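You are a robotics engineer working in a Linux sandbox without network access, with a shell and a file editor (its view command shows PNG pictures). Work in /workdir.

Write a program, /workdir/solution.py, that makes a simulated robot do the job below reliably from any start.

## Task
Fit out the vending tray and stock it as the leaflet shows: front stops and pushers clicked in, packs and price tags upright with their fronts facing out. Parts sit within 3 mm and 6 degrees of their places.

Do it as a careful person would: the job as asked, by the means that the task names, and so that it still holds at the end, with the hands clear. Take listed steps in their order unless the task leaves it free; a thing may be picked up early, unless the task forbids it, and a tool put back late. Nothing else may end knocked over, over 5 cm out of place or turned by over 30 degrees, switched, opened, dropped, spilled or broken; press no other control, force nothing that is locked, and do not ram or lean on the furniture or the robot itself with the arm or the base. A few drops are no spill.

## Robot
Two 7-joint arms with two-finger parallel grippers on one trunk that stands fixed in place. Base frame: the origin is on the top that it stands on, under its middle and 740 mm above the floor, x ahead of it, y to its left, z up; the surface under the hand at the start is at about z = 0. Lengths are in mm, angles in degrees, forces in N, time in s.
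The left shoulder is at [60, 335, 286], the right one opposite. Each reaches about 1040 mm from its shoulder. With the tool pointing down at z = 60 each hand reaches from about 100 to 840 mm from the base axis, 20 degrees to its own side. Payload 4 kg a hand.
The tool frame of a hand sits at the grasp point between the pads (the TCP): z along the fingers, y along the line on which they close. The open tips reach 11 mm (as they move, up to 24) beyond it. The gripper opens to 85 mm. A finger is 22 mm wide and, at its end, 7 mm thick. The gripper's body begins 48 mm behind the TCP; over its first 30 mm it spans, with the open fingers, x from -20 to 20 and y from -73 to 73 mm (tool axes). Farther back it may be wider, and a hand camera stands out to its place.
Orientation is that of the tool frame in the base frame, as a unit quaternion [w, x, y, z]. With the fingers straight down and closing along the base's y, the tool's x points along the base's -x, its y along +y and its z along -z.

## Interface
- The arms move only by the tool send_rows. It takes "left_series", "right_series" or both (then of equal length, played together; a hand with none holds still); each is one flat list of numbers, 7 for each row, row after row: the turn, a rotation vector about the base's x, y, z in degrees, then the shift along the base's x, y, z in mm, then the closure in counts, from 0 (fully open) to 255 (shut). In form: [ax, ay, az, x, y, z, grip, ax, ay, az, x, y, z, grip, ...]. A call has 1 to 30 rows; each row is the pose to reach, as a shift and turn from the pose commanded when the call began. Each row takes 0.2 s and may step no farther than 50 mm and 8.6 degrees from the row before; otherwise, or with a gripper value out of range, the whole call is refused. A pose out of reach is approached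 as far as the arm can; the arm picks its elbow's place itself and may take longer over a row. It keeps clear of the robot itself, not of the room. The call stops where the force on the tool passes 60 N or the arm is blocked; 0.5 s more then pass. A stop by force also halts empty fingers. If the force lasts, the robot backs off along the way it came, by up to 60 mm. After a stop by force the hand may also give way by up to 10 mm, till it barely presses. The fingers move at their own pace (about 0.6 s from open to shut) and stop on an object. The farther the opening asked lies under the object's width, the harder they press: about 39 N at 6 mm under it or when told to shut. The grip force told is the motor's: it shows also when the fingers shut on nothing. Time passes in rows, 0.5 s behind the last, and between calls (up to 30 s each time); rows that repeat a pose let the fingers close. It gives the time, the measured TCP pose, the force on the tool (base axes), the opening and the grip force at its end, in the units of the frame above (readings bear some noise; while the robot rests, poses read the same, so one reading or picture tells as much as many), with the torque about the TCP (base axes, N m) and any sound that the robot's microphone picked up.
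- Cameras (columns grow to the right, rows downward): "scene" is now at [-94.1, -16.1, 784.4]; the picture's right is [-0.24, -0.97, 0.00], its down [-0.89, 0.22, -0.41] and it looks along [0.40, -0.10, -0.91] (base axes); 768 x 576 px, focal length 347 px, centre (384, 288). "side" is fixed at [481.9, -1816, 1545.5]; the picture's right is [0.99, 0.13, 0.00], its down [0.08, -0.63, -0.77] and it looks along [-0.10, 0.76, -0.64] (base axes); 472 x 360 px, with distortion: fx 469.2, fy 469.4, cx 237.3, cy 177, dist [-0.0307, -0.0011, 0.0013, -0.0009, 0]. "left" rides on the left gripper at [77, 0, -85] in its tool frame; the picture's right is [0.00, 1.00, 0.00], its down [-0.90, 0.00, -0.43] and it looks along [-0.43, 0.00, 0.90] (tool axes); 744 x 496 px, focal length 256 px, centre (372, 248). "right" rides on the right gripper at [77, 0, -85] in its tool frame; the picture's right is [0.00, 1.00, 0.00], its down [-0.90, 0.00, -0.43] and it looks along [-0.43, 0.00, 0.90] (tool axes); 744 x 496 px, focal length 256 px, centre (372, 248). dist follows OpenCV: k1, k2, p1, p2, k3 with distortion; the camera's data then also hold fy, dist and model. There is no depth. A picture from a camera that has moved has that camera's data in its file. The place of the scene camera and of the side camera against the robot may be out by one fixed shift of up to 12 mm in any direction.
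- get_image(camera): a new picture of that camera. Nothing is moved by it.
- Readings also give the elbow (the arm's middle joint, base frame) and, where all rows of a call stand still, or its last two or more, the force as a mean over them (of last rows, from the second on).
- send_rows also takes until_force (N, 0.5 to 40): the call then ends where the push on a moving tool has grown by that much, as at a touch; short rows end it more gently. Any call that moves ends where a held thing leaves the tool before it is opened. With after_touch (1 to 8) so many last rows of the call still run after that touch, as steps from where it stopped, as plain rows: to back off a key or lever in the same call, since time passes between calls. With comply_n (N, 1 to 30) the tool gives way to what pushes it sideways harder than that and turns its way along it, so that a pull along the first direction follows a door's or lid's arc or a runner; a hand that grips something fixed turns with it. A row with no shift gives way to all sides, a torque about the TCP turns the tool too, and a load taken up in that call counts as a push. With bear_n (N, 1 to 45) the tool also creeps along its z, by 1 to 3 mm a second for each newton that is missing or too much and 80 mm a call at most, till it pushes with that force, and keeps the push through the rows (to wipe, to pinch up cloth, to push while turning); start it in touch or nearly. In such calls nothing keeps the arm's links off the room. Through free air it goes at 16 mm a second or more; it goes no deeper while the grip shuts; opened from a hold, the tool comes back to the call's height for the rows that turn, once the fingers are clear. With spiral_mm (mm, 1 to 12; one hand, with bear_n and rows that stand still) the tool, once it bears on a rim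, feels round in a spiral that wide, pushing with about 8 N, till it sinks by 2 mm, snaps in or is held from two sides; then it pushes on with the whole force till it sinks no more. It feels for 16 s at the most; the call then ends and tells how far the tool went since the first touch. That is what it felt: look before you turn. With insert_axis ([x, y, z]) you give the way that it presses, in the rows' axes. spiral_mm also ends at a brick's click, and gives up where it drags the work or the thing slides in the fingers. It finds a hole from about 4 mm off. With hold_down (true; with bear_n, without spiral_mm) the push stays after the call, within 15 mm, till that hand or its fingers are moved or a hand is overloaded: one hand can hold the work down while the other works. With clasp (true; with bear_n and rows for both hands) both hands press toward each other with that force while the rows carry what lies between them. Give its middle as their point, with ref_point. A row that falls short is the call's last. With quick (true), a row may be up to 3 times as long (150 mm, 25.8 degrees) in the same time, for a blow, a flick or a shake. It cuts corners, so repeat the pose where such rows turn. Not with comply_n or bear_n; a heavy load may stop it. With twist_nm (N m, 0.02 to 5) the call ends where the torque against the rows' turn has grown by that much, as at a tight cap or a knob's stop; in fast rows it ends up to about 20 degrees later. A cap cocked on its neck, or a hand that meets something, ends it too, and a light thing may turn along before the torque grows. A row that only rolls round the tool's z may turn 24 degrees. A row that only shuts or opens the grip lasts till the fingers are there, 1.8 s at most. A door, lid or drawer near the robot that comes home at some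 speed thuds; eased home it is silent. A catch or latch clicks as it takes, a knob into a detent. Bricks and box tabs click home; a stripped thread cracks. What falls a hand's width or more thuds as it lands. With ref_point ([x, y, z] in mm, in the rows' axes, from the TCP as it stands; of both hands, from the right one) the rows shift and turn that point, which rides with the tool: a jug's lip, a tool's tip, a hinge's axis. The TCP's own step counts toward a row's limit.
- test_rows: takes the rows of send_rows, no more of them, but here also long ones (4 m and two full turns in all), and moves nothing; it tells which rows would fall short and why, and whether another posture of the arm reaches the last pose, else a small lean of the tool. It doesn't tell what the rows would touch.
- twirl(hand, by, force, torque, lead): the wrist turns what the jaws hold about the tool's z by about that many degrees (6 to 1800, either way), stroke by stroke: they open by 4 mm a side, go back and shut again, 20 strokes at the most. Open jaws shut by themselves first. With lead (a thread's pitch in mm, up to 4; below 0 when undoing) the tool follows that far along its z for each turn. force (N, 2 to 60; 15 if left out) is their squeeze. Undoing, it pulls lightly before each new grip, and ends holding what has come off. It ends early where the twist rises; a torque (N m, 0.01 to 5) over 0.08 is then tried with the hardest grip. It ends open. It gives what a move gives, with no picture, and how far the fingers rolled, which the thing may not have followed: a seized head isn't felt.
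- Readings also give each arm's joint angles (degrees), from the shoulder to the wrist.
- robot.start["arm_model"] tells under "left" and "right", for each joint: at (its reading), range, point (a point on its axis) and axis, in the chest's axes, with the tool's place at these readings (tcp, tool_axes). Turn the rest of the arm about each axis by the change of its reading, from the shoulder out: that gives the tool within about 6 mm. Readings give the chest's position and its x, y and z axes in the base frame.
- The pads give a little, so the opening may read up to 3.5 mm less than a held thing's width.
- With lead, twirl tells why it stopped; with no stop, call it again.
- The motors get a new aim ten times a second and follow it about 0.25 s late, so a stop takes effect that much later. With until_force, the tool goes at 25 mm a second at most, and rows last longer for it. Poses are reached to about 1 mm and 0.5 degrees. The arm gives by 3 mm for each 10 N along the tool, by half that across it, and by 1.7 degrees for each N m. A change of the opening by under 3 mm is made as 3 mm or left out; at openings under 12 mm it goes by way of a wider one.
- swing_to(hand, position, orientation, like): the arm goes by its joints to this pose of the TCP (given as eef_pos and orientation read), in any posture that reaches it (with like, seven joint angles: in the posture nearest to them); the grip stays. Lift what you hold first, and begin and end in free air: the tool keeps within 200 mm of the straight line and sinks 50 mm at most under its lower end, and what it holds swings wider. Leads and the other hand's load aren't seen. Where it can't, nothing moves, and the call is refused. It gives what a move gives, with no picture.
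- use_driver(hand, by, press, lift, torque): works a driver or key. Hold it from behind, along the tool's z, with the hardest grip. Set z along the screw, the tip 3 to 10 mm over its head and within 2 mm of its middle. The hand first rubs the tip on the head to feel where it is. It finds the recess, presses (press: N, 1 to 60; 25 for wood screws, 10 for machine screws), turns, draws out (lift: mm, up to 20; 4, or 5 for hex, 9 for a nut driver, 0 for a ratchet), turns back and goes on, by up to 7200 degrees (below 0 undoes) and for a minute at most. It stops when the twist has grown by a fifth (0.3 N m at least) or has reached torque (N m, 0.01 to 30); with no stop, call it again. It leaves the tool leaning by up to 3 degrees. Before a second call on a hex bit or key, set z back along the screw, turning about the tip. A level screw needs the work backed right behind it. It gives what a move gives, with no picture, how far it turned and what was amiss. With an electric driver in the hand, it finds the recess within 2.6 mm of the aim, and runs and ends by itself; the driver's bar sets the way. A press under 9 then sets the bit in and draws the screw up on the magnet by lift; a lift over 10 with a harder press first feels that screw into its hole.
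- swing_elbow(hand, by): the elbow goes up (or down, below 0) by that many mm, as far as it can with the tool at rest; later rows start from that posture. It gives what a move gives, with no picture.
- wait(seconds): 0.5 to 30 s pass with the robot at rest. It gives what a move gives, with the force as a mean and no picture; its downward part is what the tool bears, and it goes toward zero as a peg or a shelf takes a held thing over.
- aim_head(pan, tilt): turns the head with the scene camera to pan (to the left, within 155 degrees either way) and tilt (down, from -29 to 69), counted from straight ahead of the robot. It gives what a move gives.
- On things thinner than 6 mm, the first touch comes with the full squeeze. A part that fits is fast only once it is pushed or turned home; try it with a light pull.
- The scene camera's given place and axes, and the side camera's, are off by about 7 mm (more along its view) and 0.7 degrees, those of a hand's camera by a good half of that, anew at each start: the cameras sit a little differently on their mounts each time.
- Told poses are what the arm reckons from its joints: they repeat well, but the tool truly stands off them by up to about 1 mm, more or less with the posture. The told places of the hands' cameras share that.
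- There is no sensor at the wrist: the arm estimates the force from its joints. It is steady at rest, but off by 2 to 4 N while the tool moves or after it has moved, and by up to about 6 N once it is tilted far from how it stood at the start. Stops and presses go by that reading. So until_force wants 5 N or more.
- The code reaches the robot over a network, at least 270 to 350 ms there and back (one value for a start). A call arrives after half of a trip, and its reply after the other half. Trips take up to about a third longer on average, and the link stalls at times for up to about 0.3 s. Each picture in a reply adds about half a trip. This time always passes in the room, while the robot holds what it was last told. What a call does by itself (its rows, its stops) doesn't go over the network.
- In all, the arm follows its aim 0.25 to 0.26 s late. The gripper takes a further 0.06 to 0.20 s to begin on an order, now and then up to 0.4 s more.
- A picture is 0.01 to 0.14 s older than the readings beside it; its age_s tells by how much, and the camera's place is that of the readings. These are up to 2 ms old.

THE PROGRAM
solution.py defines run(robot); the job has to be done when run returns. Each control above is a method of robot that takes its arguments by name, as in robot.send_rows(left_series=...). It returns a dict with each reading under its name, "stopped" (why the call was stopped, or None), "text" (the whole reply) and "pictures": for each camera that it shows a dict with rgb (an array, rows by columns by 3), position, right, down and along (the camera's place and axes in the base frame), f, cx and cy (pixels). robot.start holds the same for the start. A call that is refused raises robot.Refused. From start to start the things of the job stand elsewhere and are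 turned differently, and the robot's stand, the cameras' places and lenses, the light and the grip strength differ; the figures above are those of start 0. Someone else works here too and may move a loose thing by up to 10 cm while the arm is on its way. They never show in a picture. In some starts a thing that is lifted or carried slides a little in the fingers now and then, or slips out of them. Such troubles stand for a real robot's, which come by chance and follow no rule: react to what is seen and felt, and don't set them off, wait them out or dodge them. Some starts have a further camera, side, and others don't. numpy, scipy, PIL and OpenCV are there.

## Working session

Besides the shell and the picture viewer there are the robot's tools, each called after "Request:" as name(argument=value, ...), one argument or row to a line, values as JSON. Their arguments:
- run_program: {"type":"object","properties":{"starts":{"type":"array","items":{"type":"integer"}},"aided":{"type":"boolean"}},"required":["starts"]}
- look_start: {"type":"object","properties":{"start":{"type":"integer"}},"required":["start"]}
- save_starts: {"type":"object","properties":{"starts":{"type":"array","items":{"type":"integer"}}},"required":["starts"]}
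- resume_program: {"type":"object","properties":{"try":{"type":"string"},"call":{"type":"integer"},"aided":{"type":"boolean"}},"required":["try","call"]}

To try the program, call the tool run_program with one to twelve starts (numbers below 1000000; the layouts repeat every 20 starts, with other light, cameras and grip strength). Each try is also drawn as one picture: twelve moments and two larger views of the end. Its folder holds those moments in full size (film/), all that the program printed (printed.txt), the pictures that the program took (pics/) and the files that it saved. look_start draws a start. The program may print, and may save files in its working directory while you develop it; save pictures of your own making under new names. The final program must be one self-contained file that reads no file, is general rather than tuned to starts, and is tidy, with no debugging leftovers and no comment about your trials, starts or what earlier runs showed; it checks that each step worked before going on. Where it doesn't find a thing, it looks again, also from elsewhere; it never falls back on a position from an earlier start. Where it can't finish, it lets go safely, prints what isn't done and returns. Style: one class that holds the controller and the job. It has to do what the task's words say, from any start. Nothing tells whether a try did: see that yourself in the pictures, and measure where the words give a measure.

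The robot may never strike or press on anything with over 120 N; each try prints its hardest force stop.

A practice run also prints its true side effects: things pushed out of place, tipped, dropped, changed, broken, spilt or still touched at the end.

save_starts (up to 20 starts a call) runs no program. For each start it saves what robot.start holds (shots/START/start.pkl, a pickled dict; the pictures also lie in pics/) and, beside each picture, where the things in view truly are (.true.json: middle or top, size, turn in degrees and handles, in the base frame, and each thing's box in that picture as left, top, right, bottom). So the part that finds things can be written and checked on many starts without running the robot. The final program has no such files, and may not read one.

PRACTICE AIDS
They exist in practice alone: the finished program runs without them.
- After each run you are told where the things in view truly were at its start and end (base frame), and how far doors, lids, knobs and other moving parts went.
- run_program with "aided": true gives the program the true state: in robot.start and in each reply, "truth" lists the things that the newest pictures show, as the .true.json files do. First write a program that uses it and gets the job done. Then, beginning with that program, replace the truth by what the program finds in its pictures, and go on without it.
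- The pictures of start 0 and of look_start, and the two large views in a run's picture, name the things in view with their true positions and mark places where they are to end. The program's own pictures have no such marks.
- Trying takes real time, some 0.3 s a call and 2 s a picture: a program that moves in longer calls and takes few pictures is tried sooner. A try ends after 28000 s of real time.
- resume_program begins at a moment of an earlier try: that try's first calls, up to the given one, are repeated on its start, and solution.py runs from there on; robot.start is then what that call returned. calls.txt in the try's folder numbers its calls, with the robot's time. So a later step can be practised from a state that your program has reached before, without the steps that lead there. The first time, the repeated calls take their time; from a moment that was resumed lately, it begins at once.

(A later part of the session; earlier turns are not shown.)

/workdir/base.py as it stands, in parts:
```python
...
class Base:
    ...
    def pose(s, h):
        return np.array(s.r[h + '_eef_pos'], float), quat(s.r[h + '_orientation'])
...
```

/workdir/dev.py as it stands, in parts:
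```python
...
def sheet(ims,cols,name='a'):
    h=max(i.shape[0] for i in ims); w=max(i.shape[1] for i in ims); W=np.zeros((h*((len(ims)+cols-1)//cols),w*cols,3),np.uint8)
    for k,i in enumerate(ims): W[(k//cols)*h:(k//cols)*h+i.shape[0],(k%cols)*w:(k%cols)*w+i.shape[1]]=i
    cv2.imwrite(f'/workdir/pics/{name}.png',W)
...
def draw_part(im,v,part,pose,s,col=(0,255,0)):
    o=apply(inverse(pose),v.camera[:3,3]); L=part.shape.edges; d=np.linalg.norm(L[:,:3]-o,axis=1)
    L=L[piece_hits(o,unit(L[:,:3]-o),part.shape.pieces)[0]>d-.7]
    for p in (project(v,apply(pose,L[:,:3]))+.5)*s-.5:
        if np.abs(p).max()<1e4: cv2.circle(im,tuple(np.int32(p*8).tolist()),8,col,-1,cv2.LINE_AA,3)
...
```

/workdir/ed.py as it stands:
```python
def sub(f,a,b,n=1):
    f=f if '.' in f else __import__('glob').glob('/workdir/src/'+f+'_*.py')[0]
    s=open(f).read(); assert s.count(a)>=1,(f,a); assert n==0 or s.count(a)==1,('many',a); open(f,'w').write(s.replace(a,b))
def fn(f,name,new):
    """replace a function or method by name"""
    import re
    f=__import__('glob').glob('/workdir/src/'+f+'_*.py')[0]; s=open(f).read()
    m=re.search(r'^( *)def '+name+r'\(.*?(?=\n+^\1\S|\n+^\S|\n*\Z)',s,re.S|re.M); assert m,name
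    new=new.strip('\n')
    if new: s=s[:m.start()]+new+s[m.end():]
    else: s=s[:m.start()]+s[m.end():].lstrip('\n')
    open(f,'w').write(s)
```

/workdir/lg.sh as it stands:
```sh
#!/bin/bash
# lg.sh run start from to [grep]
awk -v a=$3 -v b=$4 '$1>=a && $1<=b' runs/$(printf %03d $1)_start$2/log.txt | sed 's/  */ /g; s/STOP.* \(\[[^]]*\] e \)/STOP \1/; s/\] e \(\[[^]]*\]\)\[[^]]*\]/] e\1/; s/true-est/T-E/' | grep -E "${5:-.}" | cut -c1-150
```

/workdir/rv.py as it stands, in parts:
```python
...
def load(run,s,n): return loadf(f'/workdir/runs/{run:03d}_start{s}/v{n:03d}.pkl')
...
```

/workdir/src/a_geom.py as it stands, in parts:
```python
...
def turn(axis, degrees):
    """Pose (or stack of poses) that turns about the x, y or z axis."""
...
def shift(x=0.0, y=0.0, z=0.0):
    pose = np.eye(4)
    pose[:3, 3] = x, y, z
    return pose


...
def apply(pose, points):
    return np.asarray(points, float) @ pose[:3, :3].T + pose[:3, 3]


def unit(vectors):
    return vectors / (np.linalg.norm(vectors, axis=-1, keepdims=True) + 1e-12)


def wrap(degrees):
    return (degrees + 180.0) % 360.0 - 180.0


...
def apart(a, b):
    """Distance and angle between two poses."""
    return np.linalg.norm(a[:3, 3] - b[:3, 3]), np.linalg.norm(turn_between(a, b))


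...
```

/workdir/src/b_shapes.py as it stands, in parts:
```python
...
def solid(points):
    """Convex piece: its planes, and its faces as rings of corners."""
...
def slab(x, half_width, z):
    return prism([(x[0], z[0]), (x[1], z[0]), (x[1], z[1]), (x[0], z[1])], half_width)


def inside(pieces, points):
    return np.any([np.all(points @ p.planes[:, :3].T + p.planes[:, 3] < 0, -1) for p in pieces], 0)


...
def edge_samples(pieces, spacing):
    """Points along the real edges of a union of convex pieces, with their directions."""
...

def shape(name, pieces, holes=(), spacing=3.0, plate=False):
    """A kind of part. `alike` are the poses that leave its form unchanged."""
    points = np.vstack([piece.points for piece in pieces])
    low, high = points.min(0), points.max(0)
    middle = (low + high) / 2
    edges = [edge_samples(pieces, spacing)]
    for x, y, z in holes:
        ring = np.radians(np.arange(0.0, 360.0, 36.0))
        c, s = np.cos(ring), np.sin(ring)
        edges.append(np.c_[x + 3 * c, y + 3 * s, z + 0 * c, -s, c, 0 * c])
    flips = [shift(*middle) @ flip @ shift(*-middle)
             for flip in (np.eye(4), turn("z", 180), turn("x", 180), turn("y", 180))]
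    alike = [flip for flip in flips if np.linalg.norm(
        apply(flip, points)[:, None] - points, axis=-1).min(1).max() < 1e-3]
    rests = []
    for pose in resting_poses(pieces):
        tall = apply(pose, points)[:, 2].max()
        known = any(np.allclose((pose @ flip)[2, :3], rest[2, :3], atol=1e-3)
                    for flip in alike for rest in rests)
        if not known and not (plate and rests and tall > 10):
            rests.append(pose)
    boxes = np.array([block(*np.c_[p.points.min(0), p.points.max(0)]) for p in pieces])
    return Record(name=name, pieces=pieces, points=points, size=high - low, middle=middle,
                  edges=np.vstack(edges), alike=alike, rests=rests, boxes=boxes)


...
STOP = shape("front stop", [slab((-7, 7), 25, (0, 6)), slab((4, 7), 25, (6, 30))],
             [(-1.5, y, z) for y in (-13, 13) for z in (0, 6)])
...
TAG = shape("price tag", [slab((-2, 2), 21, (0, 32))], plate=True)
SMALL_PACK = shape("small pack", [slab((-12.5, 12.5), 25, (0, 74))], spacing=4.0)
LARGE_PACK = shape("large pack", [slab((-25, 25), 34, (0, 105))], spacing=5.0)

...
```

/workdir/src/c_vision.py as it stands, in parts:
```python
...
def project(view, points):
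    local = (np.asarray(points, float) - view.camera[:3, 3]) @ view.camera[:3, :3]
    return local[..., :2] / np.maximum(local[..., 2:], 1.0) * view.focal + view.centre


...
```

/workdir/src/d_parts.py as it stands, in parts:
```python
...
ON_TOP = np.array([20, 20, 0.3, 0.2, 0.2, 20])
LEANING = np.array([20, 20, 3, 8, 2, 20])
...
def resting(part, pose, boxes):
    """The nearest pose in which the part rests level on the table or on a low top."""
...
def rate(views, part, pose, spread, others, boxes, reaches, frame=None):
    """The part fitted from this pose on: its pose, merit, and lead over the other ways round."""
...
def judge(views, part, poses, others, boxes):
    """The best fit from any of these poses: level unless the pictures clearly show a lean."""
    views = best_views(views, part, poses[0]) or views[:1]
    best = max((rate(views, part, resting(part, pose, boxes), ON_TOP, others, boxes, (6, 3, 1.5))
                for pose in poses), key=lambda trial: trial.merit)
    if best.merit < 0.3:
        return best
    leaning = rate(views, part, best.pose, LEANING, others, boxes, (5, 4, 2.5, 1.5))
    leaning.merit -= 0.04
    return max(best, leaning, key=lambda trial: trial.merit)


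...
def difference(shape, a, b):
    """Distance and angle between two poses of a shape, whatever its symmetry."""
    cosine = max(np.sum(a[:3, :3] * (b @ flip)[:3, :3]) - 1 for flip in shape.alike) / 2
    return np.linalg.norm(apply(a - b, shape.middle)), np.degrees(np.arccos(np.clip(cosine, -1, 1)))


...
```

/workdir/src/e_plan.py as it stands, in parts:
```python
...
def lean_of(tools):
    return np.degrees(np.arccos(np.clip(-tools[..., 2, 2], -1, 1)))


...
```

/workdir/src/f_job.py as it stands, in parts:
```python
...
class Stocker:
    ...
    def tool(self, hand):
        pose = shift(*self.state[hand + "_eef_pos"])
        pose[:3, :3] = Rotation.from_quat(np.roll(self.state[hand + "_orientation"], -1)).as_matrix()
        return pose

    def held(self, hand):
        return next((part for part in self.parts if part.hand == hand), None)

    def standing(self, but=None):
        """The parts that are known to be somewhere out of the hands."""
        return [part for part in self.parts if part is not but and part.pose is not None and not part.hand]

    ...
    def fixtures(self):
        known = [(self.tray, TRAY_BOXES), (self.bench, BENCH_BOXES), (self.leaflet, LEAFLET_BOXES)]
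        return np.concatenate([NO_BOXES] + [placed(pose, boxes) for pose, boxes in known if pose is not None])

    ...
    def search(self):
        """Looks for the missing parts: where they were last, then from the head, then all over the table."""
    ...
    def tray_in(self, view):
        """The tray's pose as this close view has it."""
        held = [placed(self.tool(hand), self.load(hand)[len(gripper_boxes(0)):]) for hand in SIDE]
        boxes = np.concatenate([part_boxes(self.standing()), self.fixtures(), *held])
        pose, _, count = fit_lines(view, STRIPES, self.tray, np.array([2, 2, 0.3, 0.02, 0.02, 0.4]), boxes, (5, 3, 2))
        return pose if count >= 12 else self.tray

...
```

```bash
cd /workdir && export OMP_NUM_THREADS=1
cat > cf.py <<'E'
from rv import *
import re,glob
np.set_printoptions(precision=1,suppress=True,linewidth=200)
def confirms(run):
    out=[]
    for d in sorted(glob.glob(f'runs/{run:03d}_*')):
        s=int(d.split('start')[1]); n=None
        for l in open(d+'/log.txt'):
            m=re.match(r'\s*[\d.]+ look (\d+)',l)
            if m: n=int(m[1])
            m=re.match(r'\s*[\d.]+ == fill (.*) call',l)
            if m: name=m[1]
            if ' OK ' in l or '!! confirm' in l: out.append((run,s,n,name,' OK ' in l))
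    return out
def true_err(t,part,pose):
    c=apply(pose,part.shape.middle)
    m=[x for x in t or [] if np.allclose(sorted(x["size"]), sorted(part.shape.size), atol=1.1) and np.linalg.norm(c-x["centre"])<20]
    if not m: return None
    m=min(m,key=lambda x:np.linalg.norm(c-x["centre"]))
    return m['centre']-c,wrap(m['yaw']+90-np.degrees(np.arctan2(pose[1,0],pose[0,0]))),m['tilt']
if __name__=='__main__':
  for run,s,n,name,ok in confirms(9):
    if 'stop' in name or 'pusher' in name: continue
    J,v,t=load(run,s,n); pl=[p for p in J.places if p.name==name][0]
    part=min([p for p in J.standing() if p.shape is pl.shape and p.colour==pl.colour],key=lambda p:apart(p.pose,J.tray@pl.pose)[0])
    tr=J.tray_in(v); pose=tr@pl.pose
    f=rate([v],part,pose,np.array([1.5,1.5,.3,.5,.5,2]),J.standing(part),J.fixtures(),(4,2.5,1.5))
    g=rate([v],part,pose,np.array([3,3,3,6,6,4]),J.standing(part),J.fixtures(),(6,4,2.5,1.5))
    e=lambda f:(apply(f.pose,part.shape.middle)-apply(pose,part.shape.middle),round(difference(part.shape,f.pose,pose)[1],1))
    print(s,n,name[:13],int(ok),f'{f.merit:.2f} ({f.parts[0]:.2f},{f.parts[1]:.2f}) sh{f.share:.2f} L{f.lead:.0f}',*e(f),f'| {g.merit:.2f}',*e(g),'| T',*(true_err(t,part,pose) or ()))
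E
python3 cf.py
```

```text
1 18 white divider 1 0.87 (0.88,0.85) sh1.00 L0 [ 0.2 -0.2  0. ] 0.2 | 0.86 [-0.3 -0.3  0.6] 1.0 | T [-0.7 -0.3 -0.1] 0.18150177903581266 0
1 21 white divider 1 0.84 (0.91,0.77) sh1.00 L0 [-0.2  0.   0. ] 0.2 | 0.84 [-0.3  0.   1.1] 1.1 | T [ 0.2 -0.3  0. ] -179.80249683193432 0
1 25 white divider 1 0.84 (0.90,0.79) sh1.00 L0 [0.3 0.1 0. ] 0.2 | 0.85 [0.4 0.1 0.8] 0.4 | T [-0.2 -0.4  0.2] 0.14097683263781846 0
1 28 white divider 1 0.88 (0.94,0.83) sh1.00 L0 [-0.3  0.1  0. ] 0.2 | 0.88 [-0.3  0.1  0.5] 0.3 | T [ 0.1 -0.3  0. ] -179.90597496214434 0
13 17 white divider 1 0.70 (0.84,0.56) sh1.00 L0 [ 0. -0.  0.] 0.2 | 0.71 [ 0.1 -0.1  0.8] 0.4 | T [ 0.8  0.2 -0. ] -179.88162288095998 0
13 20 white divider 1 0.73 (0.92,0.55) sh1.00 L0 [-0.3 -0.2  0. ] 0.2 | 0.74 [-0.3 -0.2  0.5] 0.4 | T [-0.4  0.1 -0.2] -179.9289900009461 0
13 24 white divider 1 0.79 (0.90,0.67) sh1.00 L0 [ 0.2 -0.2  0. ] 0.0 | 0.79 [ 0.2 -0.2  0.3] 0.3 | T [-0.7  0.  -0.1] 0.09131130748107807 0
13 27 white divider 1 0.73 (0.94,0.52) sh1.00 L0 [ 0.6 -0.3 -0. ] 0.2 | 0.72 [ 0.6 -0.2  0. ] 0.3 | T [ 0.2 -0.1 -0. ] 0.1346709385070426 0
13 53 purple price  1 0.85 (0.95,0.75) sh0.91 L1 [ 0.1 -0.4 -0. ] 0.3 | 0.89 [-0.1 -0.4 -0.8] 1.0 | T [-0.8 -0.1 -0. ] 0.08327094757302689 0
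13 69 red price tag 1 0.86 (0.98,0.74) sh0.88 L1 [ 0.3 -0.1  0. ] 0.4 | 0.86 [ 0.3 -0.2  0.3] 0.8 | T [ 0.1 -0.4 -0. ] 0.16477802811169795 0
13 93 teal price ta 1 0.75 (0.84,0.66) sh0.91 L1 [0.9 0.3 0. ] 0.5 | 0.74 [0.8 0.9 0.3] 1.7 | T [ 0.2 -2.2  6. ] 0.0722372701584959 19
13 96 purple small  1 0.63 (0.88,0.38) sh1.00 L4 [-2.1  0.2 -0.1] 0.4 | 0.75 [-1.3  0.  -1.2] 1.7 | T [-2.5 -0.2  0. ] -0.912664424948133 0
13 111 purple small  0 0.81 (0.97,0.65) sh0.57 L0 [-0.  -0.5 -0. ] 0.1 | 0.82 [ 0.5 -0.4  0.3] 1.5 | T [ 0.1 -0.7  0. ] 0.21991221049739806 0
13 114 purple small  0 0.81 (0.95,0.67) sh0.88 L4 [-1.4  0.1 -0.1] 0.4 | 0.89 [-0.  -0.1 -1.8] 1.0 | T [-1.  -0.3 -0. ] -0.9071848440176495 0
13 117 purple small  1 0.83 (0.95,0.71) sh0.88 L4 [-1.8  0.1 -0.1] 0.3 | 0.90 [-0.6  0.1 -1.5] 1.1 | T [-2.  -0.3 -0. ] 0.09836086821147205 0
13 120 teal small pa 0 0.52 (0.83,0.22) sh1.00 L6 [-1.3 -0.1 -0. ] 0.2 | 0.82 [-2.7 -0.2 -2. ] 1.3 | T [-5.2 -0.2 -0. ] 0.20034457917745385 0
13 123 teal small pa 0 0.52 (0.83,0.20) sh1.00 L5 [-1.5  0.1 -0. ] 0.2 | 0.84 [-2.7  0.2 -2.1] 1.2 | T [-4.2 -0.1 -0. ] 0.18804521243257 0
13 126 teal small pa 0 0.49 (0.81,0.16) sh1.00 L6 [-1.4 -0.2 -0. ] 0.2 | 0.83 [-3.  -0.2 -2. ] 1.7 | T [-5.2 -0.2 -0. ] 0.18738813604369398 0
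13 129 teal small pa 1 0.68 (0.84,0.52) sh0.79 L2 [ 1.2 -0.6 -0. ] 0.3 | 0.69 [ 0.4 -0.2 -1.2] 0.7 | T [ 0.9 -0.2  0. ] 0.1667349246580443 0
13 132 teal small pa 0 0.67 (0.85,0.49) sh0.40 L0 [ 0.9  0.1 -0. ] 0.2 | 0.77 [-0.   0.2 -2.2] 0.8 | T [ 0.2 -0.5  0. ] 0.17961980637079478 0
13 141 teal small pa 0 0.69 (0.90,0.48) sh0.88 L9 [ 0.3  0.2 -0. ] 0.1 | 0.74 [ 0.5 -0.2  0.1] 1.6 | T [ 0.2 -0.4  0. ] 0.0999072260710534 0
13 151 teal small pa 0 0.71 (0.90,0.52) sh0.87 L8 [-1.5  0.2 -0. ] 0.3 | 0.82 [-0.2 -0.1 -1. ] 1.9 | T [-0.8 -0.3  0. ] 0.07559531190747748 0
13 156 teal small pa 0 0.66 (0.84,0.49) sh0.88 L3 [-0.3 -0.  -0. ] 0.0 | 0.82 [-0.5  0.  -0.3] 2.6 | T [-1.8 -0.5  0. ] 0.11281417997318499 0
13 159 teal small pa 1 0.75 (0.91,0.59) sh0.87 L6 [-2.4 -0.2 -0.1] 0.4 | 0.85 [-1.2 -0.5 -0.6] 2.4 | T [-2.7 -0.4  0. ] 0.129351755093694 0
13 162 red large pac 1 0.77 (0.94,0.61) sh0.95 L4 [ 0.4  0.1 -0. ] 0.1 | 0.83 [-0.   0.1 -1.4] 0.1 | T [ 0.2 -0.8  0.5] 0.19038991588575982 0
2 20 white divider 1 0.92 (0.96,0.88) sh1.00 L0 [-0.2 -0.7  0. ] 0.2 | 0.93 [-0.1 -0.7  0.7] 1.0 | T [ 0.3 -0.1 -0.1] 0.049741071929958025 0
2 23 white divider 1 0.87 (0.94,0.79) sh1.00 L0 [-0.3 -0.3 -0. ] 0.2 | 0.87 [-0.3 -0.2  0.3] 0.7 | T [-0.9 -0.1 -0. ] -179.96265637555143 0
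2 30 white divider 1 0.82 (0.95,0.70) sh1.00 L0 [ 0.1 -0.1  0. ] 0.1 | 0.87 [ 0.1 -0.   1. ] 0.9 | T [-0.2 -0.  -0.2] 0.07935103530445531 0
2 46 white divider 1 0.81 (0.95,0.67) sh1.00 L0 [0.4 0.3 0. ] 0.1 | 0.82 [0.3 0.2 1.2] 0.8 | T [ 0.   0.2 -0.1] -179.86694718497455 0
2 94 purple price  1 0.82 (0.91,0.74) sh0.93 L0 [ 0.5  0.1 -0. ] 0.2 | 0.85 [ 0.3 -0.  -0.5] 1.0 | T [ 0.3 -0.3  0. ] 0.15767388545754102 0
2 100 red price tag 1 0.81 (0.93,0.70) sh0.94 L0 [-0.4 -0.6 -0. ] 0.1 | 0.80 [-0.3 -0.6 -0.1] 0.8 | T [-0.5 -1.2 -0.1] 0.1501007473600282 0
2 107 teal price ta 1 0.81 (0.93,0.68) sh0.94 L0 [ 0.  -0.6 -0. ] 0.2 | 0.80 [ 0.  -0.5 -0.1] 0.6 | T [ 0.7 -1.2 -0. ] 0.1308498401664906 0
2 110 purple small  0 0.73 (0.89,0.56) sh0.80 L2 [ 1.5 -0.1 -0.1] 0.3 | 0.81 [ 0.3  0.3 -2.4] 0.4 | T [2.7 0.2 0. ] 0.17225134433903122 0
2 113 purple small  1 0.70 (0.92,0.48) sh1.00 L5 [-1.2  0.2 -0.1] 0.3 | 0.76 [-0.1 -0.  -2.1] 0.5 | T [-1.2  0.3 -0. ] 0.1462416426201969 0
2 116 purple small  1 0.77 (0.94,0.59) sh0.96 L3 [-0.9  0.4 -0. ] 0.3 | 0.82 [-0.2  0.6 -1.2] 0.8 | T [-0.7  1.1  0. ] 0.17765775098934 0
2 119 teal small pa 0 0.58 (0.85,0.32) sh1.00 L0 [-2.  -0.5 -0. ] 0.3 | 0.88 [-1.8 -0.7 -2.3] 1.3 | T [-2.9 -1.  -0.1] 0.21400030392598524 0
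2 122 teal small pa 0 0.60 (0.84,0.36) sh1.00 L1 [-2.4  0.5 -0. ] 0.3 | 0.87 [-2.4  0.7 -2. ] 1.5 | T [-3.3  0.1 -0. ] 0.26397393346886133 0
2 125 teal small pa 0 0.61 (0.85,0.37) sh1.00 L1 [-3.1  0.1 -0.1] 0.5 | 0.87 [-2.8  0.1 -2. ] 1.5 | T [-4.2  0.1 -0.1] 0.1700138494001351 0
2 128 teal small pa 0 0.61 (0.85,0.38) sh1.00 L0 [-3.1  0.4 -0.1] 0.5 | 0.86 [-2.8  0.6 -2.1] 1.5 | T [-4.3 -0.1 -0. ] 0.11901170974962838 0
2 131 teal small pa 0 0.74 (0.87,0.60) sh1.00 L3 [-3.5  0.2 -0.1] 0.6 | 0.88 [-2.6  0.4 -1.8] 1.5 | T [-4.2 -0.1 -0.1] 0.13138259469232594 0
2 134 teal small pa 0 0.54 (0.84,0.25) sh1.00 L3 [-1.9  0.1 -0. ] 0.2 | 0.88 [-2.7  0.  -2.1] 1.6 | T [-4.5 -0.  -0.1] 0.14387119122227432 0
2 137 teal small pa 0 0.72 (0.87,0.57) sh1.00 L3 [-2.9  0.  -0.1] 0.6 | 0.87 [-2.2  0.2 -2. ] 1.2 | T [-3.2  0.1 -0.1] 0.20217929743762397 0
4 16 white divider 1 0.91 (0.94,0.87) sh1.00 L0 [-0.3 -0.4 -0. ] 0.1 | 0.92 [-0.3 -0.4  0.9] 1.2 | T [ 0.6 -1.1  0. ] 0.1737256258371076 0
4 19 white divider 1 0.91 (0.94,0.88) sh1.00 L0 [ 0.5 -0.4 -0. ] 0.1 | 0.92 [ 0.4 -0.4  0.6] 1.1 | T [ 0.4  0.5 -0.3] 0.14609060544384533 0
4 23 white divider 1 0.91 (0.95,0.88) sh1.00 L0 [ 0.1  0.1 -0. ] 0.2 | 0.92 [-0.3  0.1  0.2] 0.9 | T [ 0.4 -0.2 -0. ] -179.87921752575073 0
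4 26 white divider 1 0.93 (0.96,0.89) sh1.00 L0 [-0.2 -0.3 -0. ] 0.2 | 0.91 [-0.  -0.2  0.3] 0.6 | T [0.1 0.5 0.1] 0.14743821153933823 0
5 16 white divider 1 0.82 (0.88,0.76) sh1.00 L0 [-0.1 -0.2  0. ] 0.0 | 0.82 [ 0.2 -0.1  0.9] 0.6 | T [0.6 0.8 0.1] 0.0053910475002112435 0
5 19 white divider 1 0.85 (0.89,0.81) sh1.00 L0 [-0.2 -0.1  0. ] 0.1 | 0.85 [-0.2 -0.1  0.9] 0.2 | T [0.6 0.4 0. ] 179.90989965406834 0
5 22 white divider 1 0.85 (0.93,0.77) sh1.00 L0 [0.2 0.2 0. ] 0.1 | 0.81 [0.  0.2 1.1] 0.9 | T [ 0.8  0.4 -0.5] -0.14902629723911787 0
5 40 white divider 1 0.84 (0.89,0.79) sh1.00 L0 [ 0.8 -0.2  0. ] 0.1 | 0.85 [ 1.1 -0.1  0.7] 0.3 | T [ 1.2  1.1 -0.1] -0.24686685448924095 0
6 16 white divider 1 0.87 (0.97,0.77) sh1.00 L0 [ 0.5 -0.  -0. ] 0.0 | 0.88 [ 0.4 -0.1  0.7] 1.0 | T [ 1.  -0.9 -0.2] -0.6034620216558721 0
6 19 white divider 1 0.90 (0.91,0.89) sh1.00 L0 [ 0.2 -0.3  0. ] 0.3 | 0.89 [ 0.2 -0.2  0.9] 1.1 | T [ 0.8 -1.  -0.3] -0.5107745065932079 0
6 23 white divider 1 0.88 (0.87,0.89) sh1.00 L0 [-0.4 -0.5  0. ] 0.0 | 0.88 [-0.5 -0.5  0.6] 0.4 | T [-0.2 -0.9 -0. ] -0.5874662622840674 0
6 26 white divider 1 0.86 (0.86,0.87) sh1.00 L0 [0.3 0.  0. ] 0.2 | 0.87 [-0.  -0.   1.1] 0.9 | T [ 0.2 -0.7 -0.1] 179.3606724483251 0
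```

```bash
cd /workdir && export OMP_NUM_THREADS=1; python3 - <<'E'
from cf import *
ims=[]
for s,n,name in ((13,93,'teal price'),(13,120,'teal small'),(2,110,'purple small'),(13,162,'red large')):
    J,v,t=load(9,s,n); pl=[p for p in J.places if p.name.startswith(name)][0]
    part=min([p for p in J.standing() if p.shape is pl.shape and p.colour==pl.colour],key=lambda p:apart(p.pose,J.tray@pl.pose)[0])
    pose=J.tray_in(v)@pl.pose; e=true_err(t,part,pose)
    if 'price' not in name: pose=shift(*e[0])@pose
    S=5; im=big(v,S); draw_part(im,v,part,pose,S)
    c=(project(v,apply(pose,part.shape.middle+(0,0,15)))*S).astype(int); 
    y0=max(c[1]-300,0); x0=max(c[0]-380,0)
    ims.append(np.ascontiguousarray(im[y0:y0+560,x0:x0+760]))
sheet(ims,2)
E
```

```text
(no output)
```

View /workdir/pics/a.png

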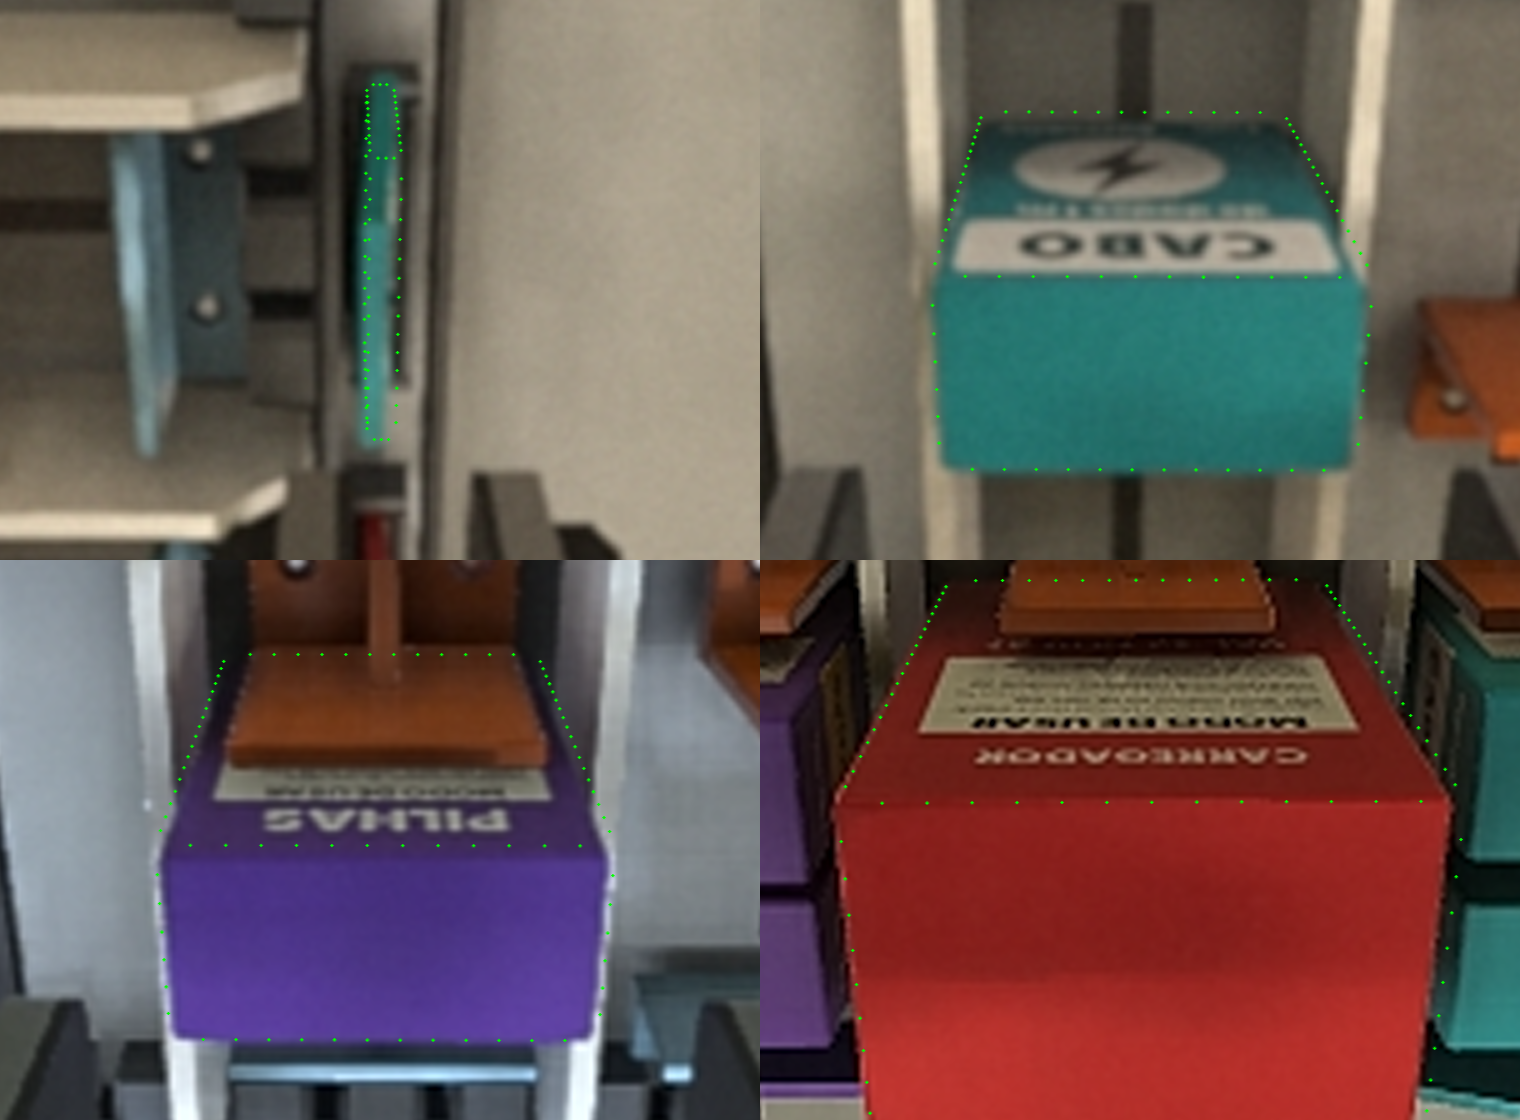

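```bash
cd /workdir && export OMP_NUM_THREADS=1; cat > t4.py <<'E'
from cf import *
cases=[]
for d in sorted(glob.glob('runs/009_*')):
    s=int(d.split('start')[1]); n=None; got=0
    for l in open(d+'/log.txt'):
        m=re.match(r'\s*[\d.]+ look (\d+)',l)
        if m: n=int(m[1])
        if 'note' in l and 'pack' in l and 'true-est' in l and n>13 and (s,n) not in cases: cases.append((s,n))
data=[]
for s,n in cases[::2]:
    J,v,t=load(9,s,n)
    if v.camera[2,3]>300 or J.held(v.hand): continue
    for p in J.standing():
        if p.shape in (SMALL_PACK,LARGE_PACK) and not p.place and np.linalg.norm(p.pose[:2,3]-J.tool(v.hand)[:2,3])<90 and p.pose[2,2]>.9 and true_err(t,p,p.pose) is not None and np.linalg.norm(p.pose[:2,3]-J.tray[:2,3])>130: data.append((J,v,t,p))
print(len(data))
for ins,top in ((0,0),(.4,.4),(.6,.6),(.8,.8),(.6,1.2),(1,1)):
    for sh,sp in ((SMALL_PACK,4.),(LARGE_PACK,5.)):
        x,y,z=sh.size; sh.pieces=[slab((-x/2+ins,x/2-ins),y/2-ins,(ins,z-top))]; sh.edges=edge_samples(sh.pieces,sp)
    E=[]
    for J,v,t,p in data:
        a=rate([v],p,resting(p,p.pose,J.fixtures()),ON_TOP,J.standing(p),J.fixtures(),(6,3,1.5)); b=rate([v],p,a.pose,LEANING,J.standing(p),J.fixtures(),(5,4,2.5,1.5))
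        u=unit((a.pose[:3,3]-v.camera[:3,3])*(1,1,0)); e=true_err(t,p,a.pose)[0]; eb=true_err(t,p,b.pose)[0]
        E.append((e@u,np.linalg.norm(e[:2]),a.merit,eb@u,np.linalg.norm(eb[:2]),eb[2],b.merit-a.merit))
    print(ins,top,np.round(np.mean(E,0),2).tolist(),np.round(np.max(E,0),2).tolist())
E
python3 t4.py
```

```text
6
0 0 [0.26, 0.91, 0.7, -1.24, 1.52, 2.21, 0.14] [1.24, 1.49, 0.78, -0.31, 2.68, 2.9, 0.24]
0.4 0.4 [0.2, 0.72, 0.83, -0.27, 0.93, 0.42, 0.03] [0.69, 1.15, 0.92, 0.61, 2.06, 1.03, 0.1]
0.6 0.6 [0.17, 0.67, 0.8, 0.28, 1.02, -0.6, 0.05] [0.74, 1.19, 0.91, 1.03, 1.94, -0.2, 0.22]
0.8 0.8 [0.38, 0.64, 0.74, 0.86, 1.44, -1.69, 0.11] [0.99, 1.36, 0.85, 1.47, 1.84, -1.29, 0.31]
0.6 1.2 [-0.04, 0.64, 0.77, 0.36, 1.08, -1.1, 0.08] [0.61, 1.12, 0.88, 1.07, 1.91, -0.59, 0.26]
1 1 [0.47, 0.79, 0.67, 1.42, 1.9, -2.72, 0.17] [1.25, 1.57, 0.78, 2.46, 2.51, -2.2, 0.37]
```

```bash
cd /workdir && export OMP_NUM_THREADS=1; python3 - <<'E'
import re,glob
for d in sorted(glob.glob('runs/009_*')):
    for l in open(d+'/log.txt'):
        m=re.match(r'\s*[\d.]+ look (\d+)',l)
        if m: n=int(m[1])
        m=re.search(r'note \w+ (front stop|pusher) .* t(\d+) .* yaw (-?\d+) tilt (\d+)',l)
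        if m and (abs(int(m[2])-int(m[4]))>8 or (int(m[4])<60 and abs(int(m[3]))>8) or int(m[4])>30): print(d[-2:],n,re.sub(' +',' ',l)[:150].strip())
E
grep -E "!!" runs/009_start4/log.txt | cut -c1-140 | head; ./lg.sh 9 4 0 62 "note.*pusher"; grep -E "!!" runs/009_start2/log.txt | cut -c1-140 | head -12
```

```text
t2 13 54.6 note blue front stop [164.4 -1.5 2.6] t115 m0.91(0.98,0.84) sh1.00 L179 true-est [ 0.6 -0.5 0.4] yaw -180 tilt 116
t2 42 372.0 note blue front stop [164.2 -1.9 2.6] t115 m0.87(0.96,0.78) sh1.00 L87 true-est [ 0.8 -0.1 0.4] yaw -179 tilt 116
t2 53 492.3 note blue front stop [164.3 -1.8 2.6] t115 m0.86(0.94,0.78) sh1.00 L108 true-est [ 0.7 -0.2 0.4] yaw 1 tilt 116
t2 54 501.8 note blue front stop [164.6 3.4 48.1] t86 m0.68(0.94,0.49) sh0.99 L138 true-est [ 1.4 -5.4 -0.1] yaw 177 tilt 115
t2 55 506.9 note blue front stop [ 382.4 -333.2 171. ] t60 m0.72(0.87,0.56) sh0.99 L132 true-est [ 2.6 -3.8 -1. ] yaw -164 tilt 141
t2 56 538.6 note blue front stop [ 438.8 -378.2 2.6] t115 m0.92(0.98,0.86) sh1.00 L71 true-est [ 0.2 -0.8 0.4] yaw -180 tilt 116
t2 57 542.2 note blue front stop [ 438.7 -378.6 2.6] t115 m0.92(0.98,0.86) sh1.00 L109 true-est [ 0.3 -0.4 0.4] yaw -180 tilt 116
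t2 58 550.7 note blue front stop [ 438. -379.4 47.7] t115 m0.85(0.95,0.77) sh0.98 L133 true-est [1. 0.4 0.3] yaw -179 tilt 115
t2 59 557.2 note blue front stop [ 380. -326.6 176.6] t60 m0.81(0.88,0.74) sh0.98 L127 true-est [ 0. -2.4 -0.6] yaw -1 tilt 61
t4 13 58.8 note blue front stop [207.7 212. 2.6] t115 m0.90(0.97,0.84) sh1.00 L307 true-est [ 0.3 -1. 0.4] yaw -180 tilt 116
t4 13 58.8 note blue front stop [177.3 332.4 2.6] t115 m0.92(0.96,0.88) sh1.00 L142 true-est [-0.3 -0.4 0.4] yaw 180 tilt 116
t4 14 92.2 note blue front stop [207.5 212.1 2.6] t115 m0.90(0.95,0.84) sh1.00 L119 true-est [ 0.5 -1.1 0.4] yaw -180 tilt 116
t4 30 251.1 note blue front stop [207.3 211. 2.6] t115 m0.93(0.97,0.88) sh1.00 L117 true-est [ 0.7 -0. 0.4] yaw -180 tilt 116
t4 30 251.1 note blue front stop [177. 331.5 2.6] t115 m0.91(0.98,0.84) sh0.94 L102 true-est [0. 0.5 0.4] yaw 180 tilt 116
t4 31 260.2 note blue front stop [206.3 211.7 45.3] t115 m0.91(0.98,0.85) sh0.98 L156 true-est [1.7 0.3 2.7] yaw -180 tilt 115
t4 32 265.7 note blue front stop [ 379.6 -227.3 173.1] t54 m0.80(0.85,0.84) sh0.98 L144 true-est [ 0.4 -1.7 -0.1] yaw 0 tilt 53
t4 35 324.0 note blue front stop [176.3 331.5 2.6] t115 m0.91(0.97,0.84) sh1.00 L114 true-est [0.7 0.5 0.4] yaw -180 tilt 116
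t4 36 332.6 note blue front stop [176.1 331.4 46.5] t115 m0.88(0.96,0.80) sh0.98 L142 true-est [ 0.9 -0.4 1.5] yaw 180 tilt 115
t4 37 339.1 note blue front stop [ 380.5 -229.3 172.9] t63 m0.73(0.75,0.81) sh0.99 L127 true-est [ 0.5 -0.7 0.1] yaw -0 tilt 62
t5 13 56.1 note blue front stop [119.3 104.1 2.7] t115 m0.89(0.97,0.81) sh1.00 L205 true-est [0.7 0.9 0.3] yaw -180 tilt 116
t5 42 337.2 note blue front stop [262.6 21.8 80.6] t11 m0.74(0.88,0.71) sh0.61 L46 true-est [ 0.4 -1.8 -4.6] yaw 0 tilt 0
t5 43 342.5 note blue front stop [262.7 19.5 74.3] t0 m0.76(0.90,0.63) sh0.62 L47 true-est [ 0.3 -2.5 -3.3] yaw -0 tilt 11
t5 44 347.0 note blue front stop [262.8 19.9 74.8] t0 m0.76(0.91,0.60) sh0.62 L47 true-est [ 0.2 -2.9 -3.8] yaw 0 tilt 11
t5 45 351.5 note blue front stop [264.3 19.9 75.5] t0 m0.75(0.88,0.62) sh0.62 L47 true-est [ 0.7 -2.9 -3.5] yaw -0 tilt 12
t5 46 356.1 note blue front stop [261.8 19.4 74.6] t0 m0.77(0.91,0.63) sh0.62 L48 true-est [ 0.2 -2.4 -3.6] yaw 0 tilt 11
t5 47 360.5 note blue front stop [262.7 21.3 74.7] t0 m0.74(0.87,0.61) sh0.62 L47 true-est [ 0.3 -3.3 -3.7] yaw 0 tilt 11
t5 48 365.1 note blue front stop [263.3 17.9 74.5] t0 m0.75(0.88,0.63) sh0.62 L47 true-est [ 0.7 -2.9 -3.5] yaw -0 tilt 12
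t5 49 369.6 note blue front stop [265.1 19.3 74.8] t1 m0.75(0.88,0.63) sh0.61 L46 true-est [ 0.9 -2.3 -3.8] yaw -0 tilt 11
t5 50 389.6 note blue front stop [119.2 105.2 2.6] t115 m0.88(0.97,0.79) sh1.00 L92 true-est [ 0.8 -0.2 0.4] yaw 180 tilt 116
t5 51 401.7 note blue front stop [263. 18.7 80.7] t12 m0.75(0.86,0.74) sh0.55 L38 true-est [-0. -2.7 -5.7] yaw -0 tilt 0
t5 52 407.1 note blue front stop [263. 19.5 74.4] t0 m0.77(0.93,0.61) sh0.55 L40 true-est [ 0. -3.5 -4.4] yaw -0 tilt 12
t5 53 411.6 note blue front stop [262.5 20.1 74.8] t0 m0.77(0.92,0.61) sh0.55 L40 true-est [ 0.5 -4.1 -4.8] yaw -0 tilt 13
t5 54 416.1 note blue front stop [263.7 20.3 74.8] t0 m0.77(0.91,0.63) sh0.57 L41 true-est [ 0.3 -4.3 -4.8] yaw 0 tilt 13
t5 55 420.6 note blue front stop [261.7 19.3 75.1] t0 m0.77(0.92,0.61) sh0.57 L41 true-est [ 0.3 -3.3 -5.1] yaw -0 tilt 13
t5 56 425.1 note blue front stop [263. 21.4 75. ] t0 m0.77(0.92,0.62) sh0.56 L41 true-est [ 0. -3.4 -5. ] yaw 0 tilt 13
t5 57 429.5 note blue front stop [262.9 17.8 75.1] t0 m0.75(0.90,0.60) sh0.58 L42 true-est [ 0.1 -3.8 -5.1] yaw -0 tilt 13
t5 58 434.0 note blue front stop [265.1 19.6 74.5] t0 m0.75(0.89,0.61) sh0.56 L40 true-est [-0.1 -3.6 -4.5] yaw 0 tilt 13
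t5 59 453.8 note blue front stop [119.2 105.5 2.6] t115 m0.89(0.97,0.82) sh1.00 L92 true-est [ 0.8 -0.5 0.4] yaw -180 tilt 116
t5 60 466.1 note blue front stop [262.8 22.7 80.2] t12 m0.74(0.89,0.68) sh0.65 L50 true-est [ 0.2 -2.7 -5.2] yaw 0 tilt 0
t5 61 471.6 note blue front stop [263.1 19.4 74.5] t0 m0.75(0.90,0.60) sh0.63 L48 true-est [-0.1 -2.4 -4.5] yaw -0 tilt 12
t5 62 476.1 note blue front stop [262.9 19.4 74.3] t0 m0.76(0.91,0.61) sh0.63 L49 true-est [ 0.1 -2.4 -4.3] yaw 0 tilt 12
t5 63 480.7 note blue front stop [264.1 20.4 74.5] t0 m0.76(0.91,0.62) sh0.64 L50 true-est [-0.1 -2.4 -4.5] yaw -0 tilt 12
t5 64 485.2 note blue front stop [262.4 18.9 75. ] t0 m0.78(0.93,0.63) sh0.64 L51 true-est [ 0.6 -2.9 -4. ] yaw -0 tilt 12
t5 65 489.7 note blue front stop [262.8 20.8 75. ] t0 m0.76(0.90,0.62) sh0.63 L48 true-est [ 0.2 -2.8 -4. ] yaw 0 tilt 12
t5 66 494.2 note blue front stop [263. 18.6 75. ] t0 m0.77(0.92,0.63) sh0.63 L49 true-est [-0. -2.6 -4. ] yaw -0 tilt 13
t5 67 498.8 note blue front stop [265.4 19.3 74.7] t0 m0.77(0.90,0.64) sh0.65 L51 true-est [ 0.6 -2.3 -3.7] yaw 0 tilt 12
t5 68 518.7 note blue front stop [119.1 105.2 2.6] t115 m0.88(0.97,0.80) sh1.00 L92 true-est [ 0.9 -0.2 0.4] yaw -180 tilt 116
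t5 69 531.1 note blue front stop [262.5 21.9 79.4] t10 m0.72(0.88,0.66) sh0.59 L43 true-est [ 0.5 -1.9 -3.4] yaw 0 tilt 0
t5 70 536.2 note blue front stop [262.2 20.3 73.2] t0 m0.76(0.87,0.64) sh0.61 L45 true-est [ 0.8 -2.3 -3.2] yaw -0 tilt 10
t5 71 540.7 note blue front stop [262.8 20.5 74.4] t0 m0.78(0.89,0.66) sh0.62 L47 true-est [ 0.2 -1.5 -2.4] yaw -0 tilt 10
t5 72 545.3 note blue front stop [264. 19.7 75.1] t0 m0.77(0.89,0.65) sh0.62 L47 true-est [ 0. -1.7 -3.1] yaw 0 tilt 10
t5 73 549.9 note blue front stop [261.5 19.5 76.1] t0 m0.77(0.89,0.65) sh0.62 L47 true-est [ 0.5 -1.5 -3.1] yaw 0 tilt 10
t5 74 558.1 note blue front stop [262.7 21.3 75.8] t0 m0.77(0.88,0.65) sh0.60 L45 true-est [ 0.3 -1.3 -2.8] yaw -0 tilt 10
t5 75 562.6 note blue front stop [263.3 19.1 74.1] t0 m0.77(0.89,0.64) sh0.61 L46 true-est [ 0.7 -2.1 -3.1] yaw 0 tilt 10
t5 76 567.0 note blue front stop [265.4 19.7 75.2] t0 m0.77(0.89,0.64) sh0.62 L47 true-est [ 0.6 -1.7 -3.2] yaw 0 tilt 10
t5 77 586.9 note blue front stop [119.3 105.2 2.6] t115 m0.88(0.97,0.79) sh0.98 L92 true-est [ 0.7 -0.2 0.4] yaw 180 tilt 116
t5 78 599.1 note blue front stop [262.7 23. 80.3] t12 m0.72(0.88,0.66) sh0.63 L48 true-est [ 0.3 -3. -5.3] yaw -0 tilt 0
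t5 79 604.5 note blue front stop [263. 19.9 74.1] t0 m0.77(0.91,0.62) sh0.63 L49 true-est [-0. -2.9 -4.1] yaw -0 tilt 12
t5 80 609.0 note blue front stop [262.9 19.8 74.9] t0 m0.77(0.92,0.63) sh0.64 L50 true-est [ 0.1 -2.8 -3.9] yaw -0 tilt 12
t5 81 613.5 note blue front stop [263.9 19.3 74.8] t0 m0.77(0.90,0.64) sh0.63 L49 true-est [ 0.1 -2.3 -3.8] yaw -0 tilt 12
t5 82 618.0 note blue front stop [261.9 19.6 75.1] t0 m0.78(0.91,0.65) sh0.65 L50 true-est [ 0.1 -2.6 -4.1] yaw -0 tilt 12
t5 83 622.8 note blue front stop [263.7 20.4 75.3] t0 m0.77(0.90,0.64) sh0.63 L48 true-est [ 0.3 -2.4 -4.3] yaw -0 tilt 13
t5 84 627.2 note blue front stop [263.8 18.1 75.4] t0 m0.78(0.91,0.65) sh0.63 L48 true-est [ 0.2 -2.1 -3.4] yaw -0 tilt 12
t5 85 631.8 note blue front stop [266.2 20.3 75. ] t0 m0.76(0.91,0.62) sh0.63 L48 true-est [-0.2 -2.3 -4. ] yaw 0 tilt 12
t5 86 651.9 note blue front stop [119.1 105.3 2.6] t115 m0.88(0.97,0.79) sh1.00 L92 true-est [ 0.9 -0.3 0.4] yaw 180 tilt 116
t5 87 664.2 note blue front stop [262.8 22.9 79.4] t12 m0.72(0.89,0.64) sh0.63 L48 true-est [ 0.2 -2.9 -4.4] yaw -0 tilt 0
t5 88 669.7 note blue front stop [263.1 19.9 74.1] t0 m0.75(0.88,0.62) sh0.63 L48 true-est [-0.1 -2.9 -3.1] yaw 0 tilt 12
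t5 89 674.3 note blue front stop [262.4 20.5 75.6] t0 m0.78(0.92,0.64) sh0.64 L49 true-est [ 0.6 -2.5 -3.6] yaw -0 tilt 12
t5 90 678.9 note blue front stop [263.7 20.3 75.1] t0 m0.77(0.90,0.63) sh0.64 L49 true-est [ 0.3 -3.3 -3.1] yaw -0 tilt 12
t5 91 683.4 note blue front stop [262. 20.2 75.4] t0 m0.77(0.90,0.63) sh0.62 L47 true-est [ 0. -2.2 -3.4] yaw -0 tilt 12
t5 92 691.1 note blue front stop [263. 21.9 75. ] t0 m0.77(0.91,0.63) sh0.62 L47 true-est [ 0. -2.9 -4. ] yaw -0 tilt 12
t5 93 695.6 note blue front stop [262.9 18.6 75.2] t0 m0.78(0.91,0.64) sh0.63 L49 true-est [ 0.1 -2.6 -3.2] yaw -0 tilt 12
t5 94 700.1 note blue front stop [265.7 20.1 75. ] t0 m0.76(0.89,0.63) sh0.63 L48 true-est [ 0.3 -3.1 -4. ] yaw -0 tilt 12
t5 95 720.1 note blue front stop [119.3 105.2 2.6] t115 m0.88(0.97,0.79) sh1.00 L92 true-est [ 0.7 -0.2 0.4] yaw 180 tilt 116
t5 104 852.2 note blue front stop [119.6 106.5 4.3] t115 m0.81(0.91,0.78) sh1.00 L122 true-est [ 0.4 -1.5 -1.3] yaw -180 tilt 116
t5 105 861.3 note blue front stop [120. 105.4 50. ] t115 m0.79(0.88,0.70) sh0.98 L158 true-est [ 1. -0.4 -1. ] yaw 180 tilt 116
t5 106 866.0 note blue front stop [ 379.5 -285.5 174.4] t72 m0.76(0.90,0.62) sh0.98 L157 true-est [ 0.5 -0.5 1.6] yaw -0 tilt 73
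t5 115 966.8 note blue front stop [ 147.2 -122.8 25. ] t90 m0.53(0.72,0.34) sh1.00 L53 true-est [15.8 1.8 5. ] yaw -4 tilt 3
t5 118 999.7 note blue front stop [ 169.5 -117.1 25. ] t90 m0.60(0.73,0.47) sh1.00 L38 true-est [-6.5 -3.9 5. ] yaw 154 tilt 3
t6 13 60.4 note blue front stop [234.7 143.8 2.6] t115 m0.89(0.95,0.82) sh1.00 L253 true-est [2.3 0.2 0.4] yaw 179 tilt 116
t6 33 289.7 note blue front stop [236.9 145.1 2.6] t115 m0.94(0.97,0.91) sh1.00 L121 true-est [ 0.1 -1.1 0.4] yaw 179 tilt 116
t6 34 299.4 note blue front stop [237.2 143.6 47. ] t115 m0.84(0.94,0.76) sh0.98 L156 true-est [-0.2 -0.6 1. ] yaw -179 tilt 116
t6 35 304.3 note blue front stop [ 379.2 -284.1 176.1] t72 m0.83(0.95,0.71) sh0.98 L159 true-est [-0.2 -0.9 0.9] yaw 1 tilt 73
 451.1 !! pick no grasp takes a pusher to its place
 456.9 !! pick no grasp takes a pusher to its place
 460.4 !! pick no grasp takes a pusher to its place
 463.9 !! pick no grasp takes a pusher to its place
 467.6 !! pick no grasp takes a pusher to its place
 471.2 !! pick no grasp takes a pusher to its place
 474.7 !! pick no grasp takes a pusher to its place
 58.8 note orange pusher [512.3 298.3 25. ] t0 m0.85(0.96,0.73) sh1.00 L196 T-E [-0.3 0.7 0. ] yaw 0 tilt 0
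 58.8 note orange pusher [ 142.8 -363.6 25. ] t0 m0.85(0.90,0.80) sh1.00 L139 
 58.8 note orange pusher [297. 433.2 25. ] t0 m0.78(0.86,0.71) sh1.00 L161 T-E [-1. -1.2 0. ] yaw -1 tilt 0
  99.4 !! send the divider left the hand
 116.7 !! pick a divider is not where it was
 349.9 !! seat the divider does not go into its place
 386.4 !! send the divider left the hand
 521.3 !! hand_over the fingers closed to 15.7 mm on a front stop 3 mm wide
 531.6 !! send the front stop left the hand
 649.1 !! seat the front stop does not go into its place
 787.4 !! pick the fingers closed to 30.0 mm on a pusher 40 mm wide
1062.3 !! confirm the purple small pack at x -22, y 70 is not seated (off by 2.4 mm and 0.2 degrees)
1156.7 !! confirm the teal small pack at x -22, y -70 is not seated (off by 3.2 mm and 0.8 degrees)
1185.6 !! confirm the teal small pack at x -22, y -70 is not seated (off by 3.4 mm and 1.0 degrees)
1213.8 !! confirm the teal small pack at x -22, y -70 is not seated (off by 3.9 mm and 0.6 degrees)
```

```bash
cd /workdir && cp -r src src_ctx3 && export OMP_NUM_THREADS=1; python3 - <<'E'
from ed import *
sub('b','def shape(name, pieces, holes=(), spacing=3.0, plate=False):\n    """A kind of part. `alike` are the poses that leave its form unchanged."""',
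 'def shape(name, pieces, holes=(), spacing=3.0, plate=False, rounding=0.0):\n    """A kind of part. `alike` are the poses that leave its form unchanged; rounded edges show a little inside."""')
sub('b','    edges = [edge_samples(pieces, spacing)]\n','    shown = [solid(middle + (piece.points - middle) * (1 - 2 * rounding / (high - low))) for piece in pieces]\n    edges = [edge_samples(shown, spacing)]\n')
sub('b','return Record(name=name, pieces=pieces, points','return Record(name=name, pieces=shown, points')
sub('b','(0, 74))], spacing=4.0)','(0, 74))], spacing=4.0, rounding=0.45)')
sub('b','(0, 105))], spacing=5.0)','(0, 105))], spacing=5.0, rounding=0.45)')
sub('d','leaning.merit -= 0.04','leaning.merit -= 0.07')
E
python3 - <<'E'
from cf import *
J,v,t=load(9,2,53)
p=min([p for p in J.standing() if p.shape is STOP],key=lambda p:np.linalg.norm(p.pose[:2,3]-(164,0)))
print(p.pose[:3,3],J.tool(v.hand)[:3,3],lean_of(J.tool(v.hand)))
m=apply(p.pose,p.shape.middle); ims=[]
for a in (0,180):
    for dx in (0,-3,3):
        pose=shift(*m)@turn('z',a)@shift(*-m)@p.pose@shift(0,0,dx)
        f=judge([v],p,[pose],J.standing(p),J.fixtures()); print(a,dx,round(f.merit,2),np.round(f.parts,2),true_err(t,p,f.pose))
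    S=6; im=big(v,S); draw_part(im,v,p,f.pose,S); c=(project(v,m)*S).astype(int); ims.append(np.ascontiguousarray(im[c[1]-200:c[1]+200,c[0]-350:c[0]+350]))
sheet(ims,2)
E
```

```text
[161.8  11.5   8.8] [163.9  -0.7  77.8] 9.598059983632858
0 0 0.85 [1.  0.7] (array([ 0.6, -0.1,  0.4]), np.float64(-179.7231021792278), 116)
0 -3 0.86 [1.  0.7] (array([ 0.6, -0. ,  0.4]), np.float64(-179.79394136790143), 116)
0 3 0.85 [1.  0.7] (array([ 0.6, -0.1,  0.4]), np.float64(-179.72137030900888), 116)
180 0 0.86 [0.9 0.8] (array([ 0.7, -0.2,  0.4]), np.float64(0.6059858132619524), 116)
180 -3 0.86 [0.9 0.8] (array([ 0.6, -0.2,  0.4]), np.float64(0.6162205937809517), 116)
180 3 0.86 [0.9 0.8] (array([ 0.6, -0.2,  0.4]), np.float64(0.6024801796921793), 116)
```

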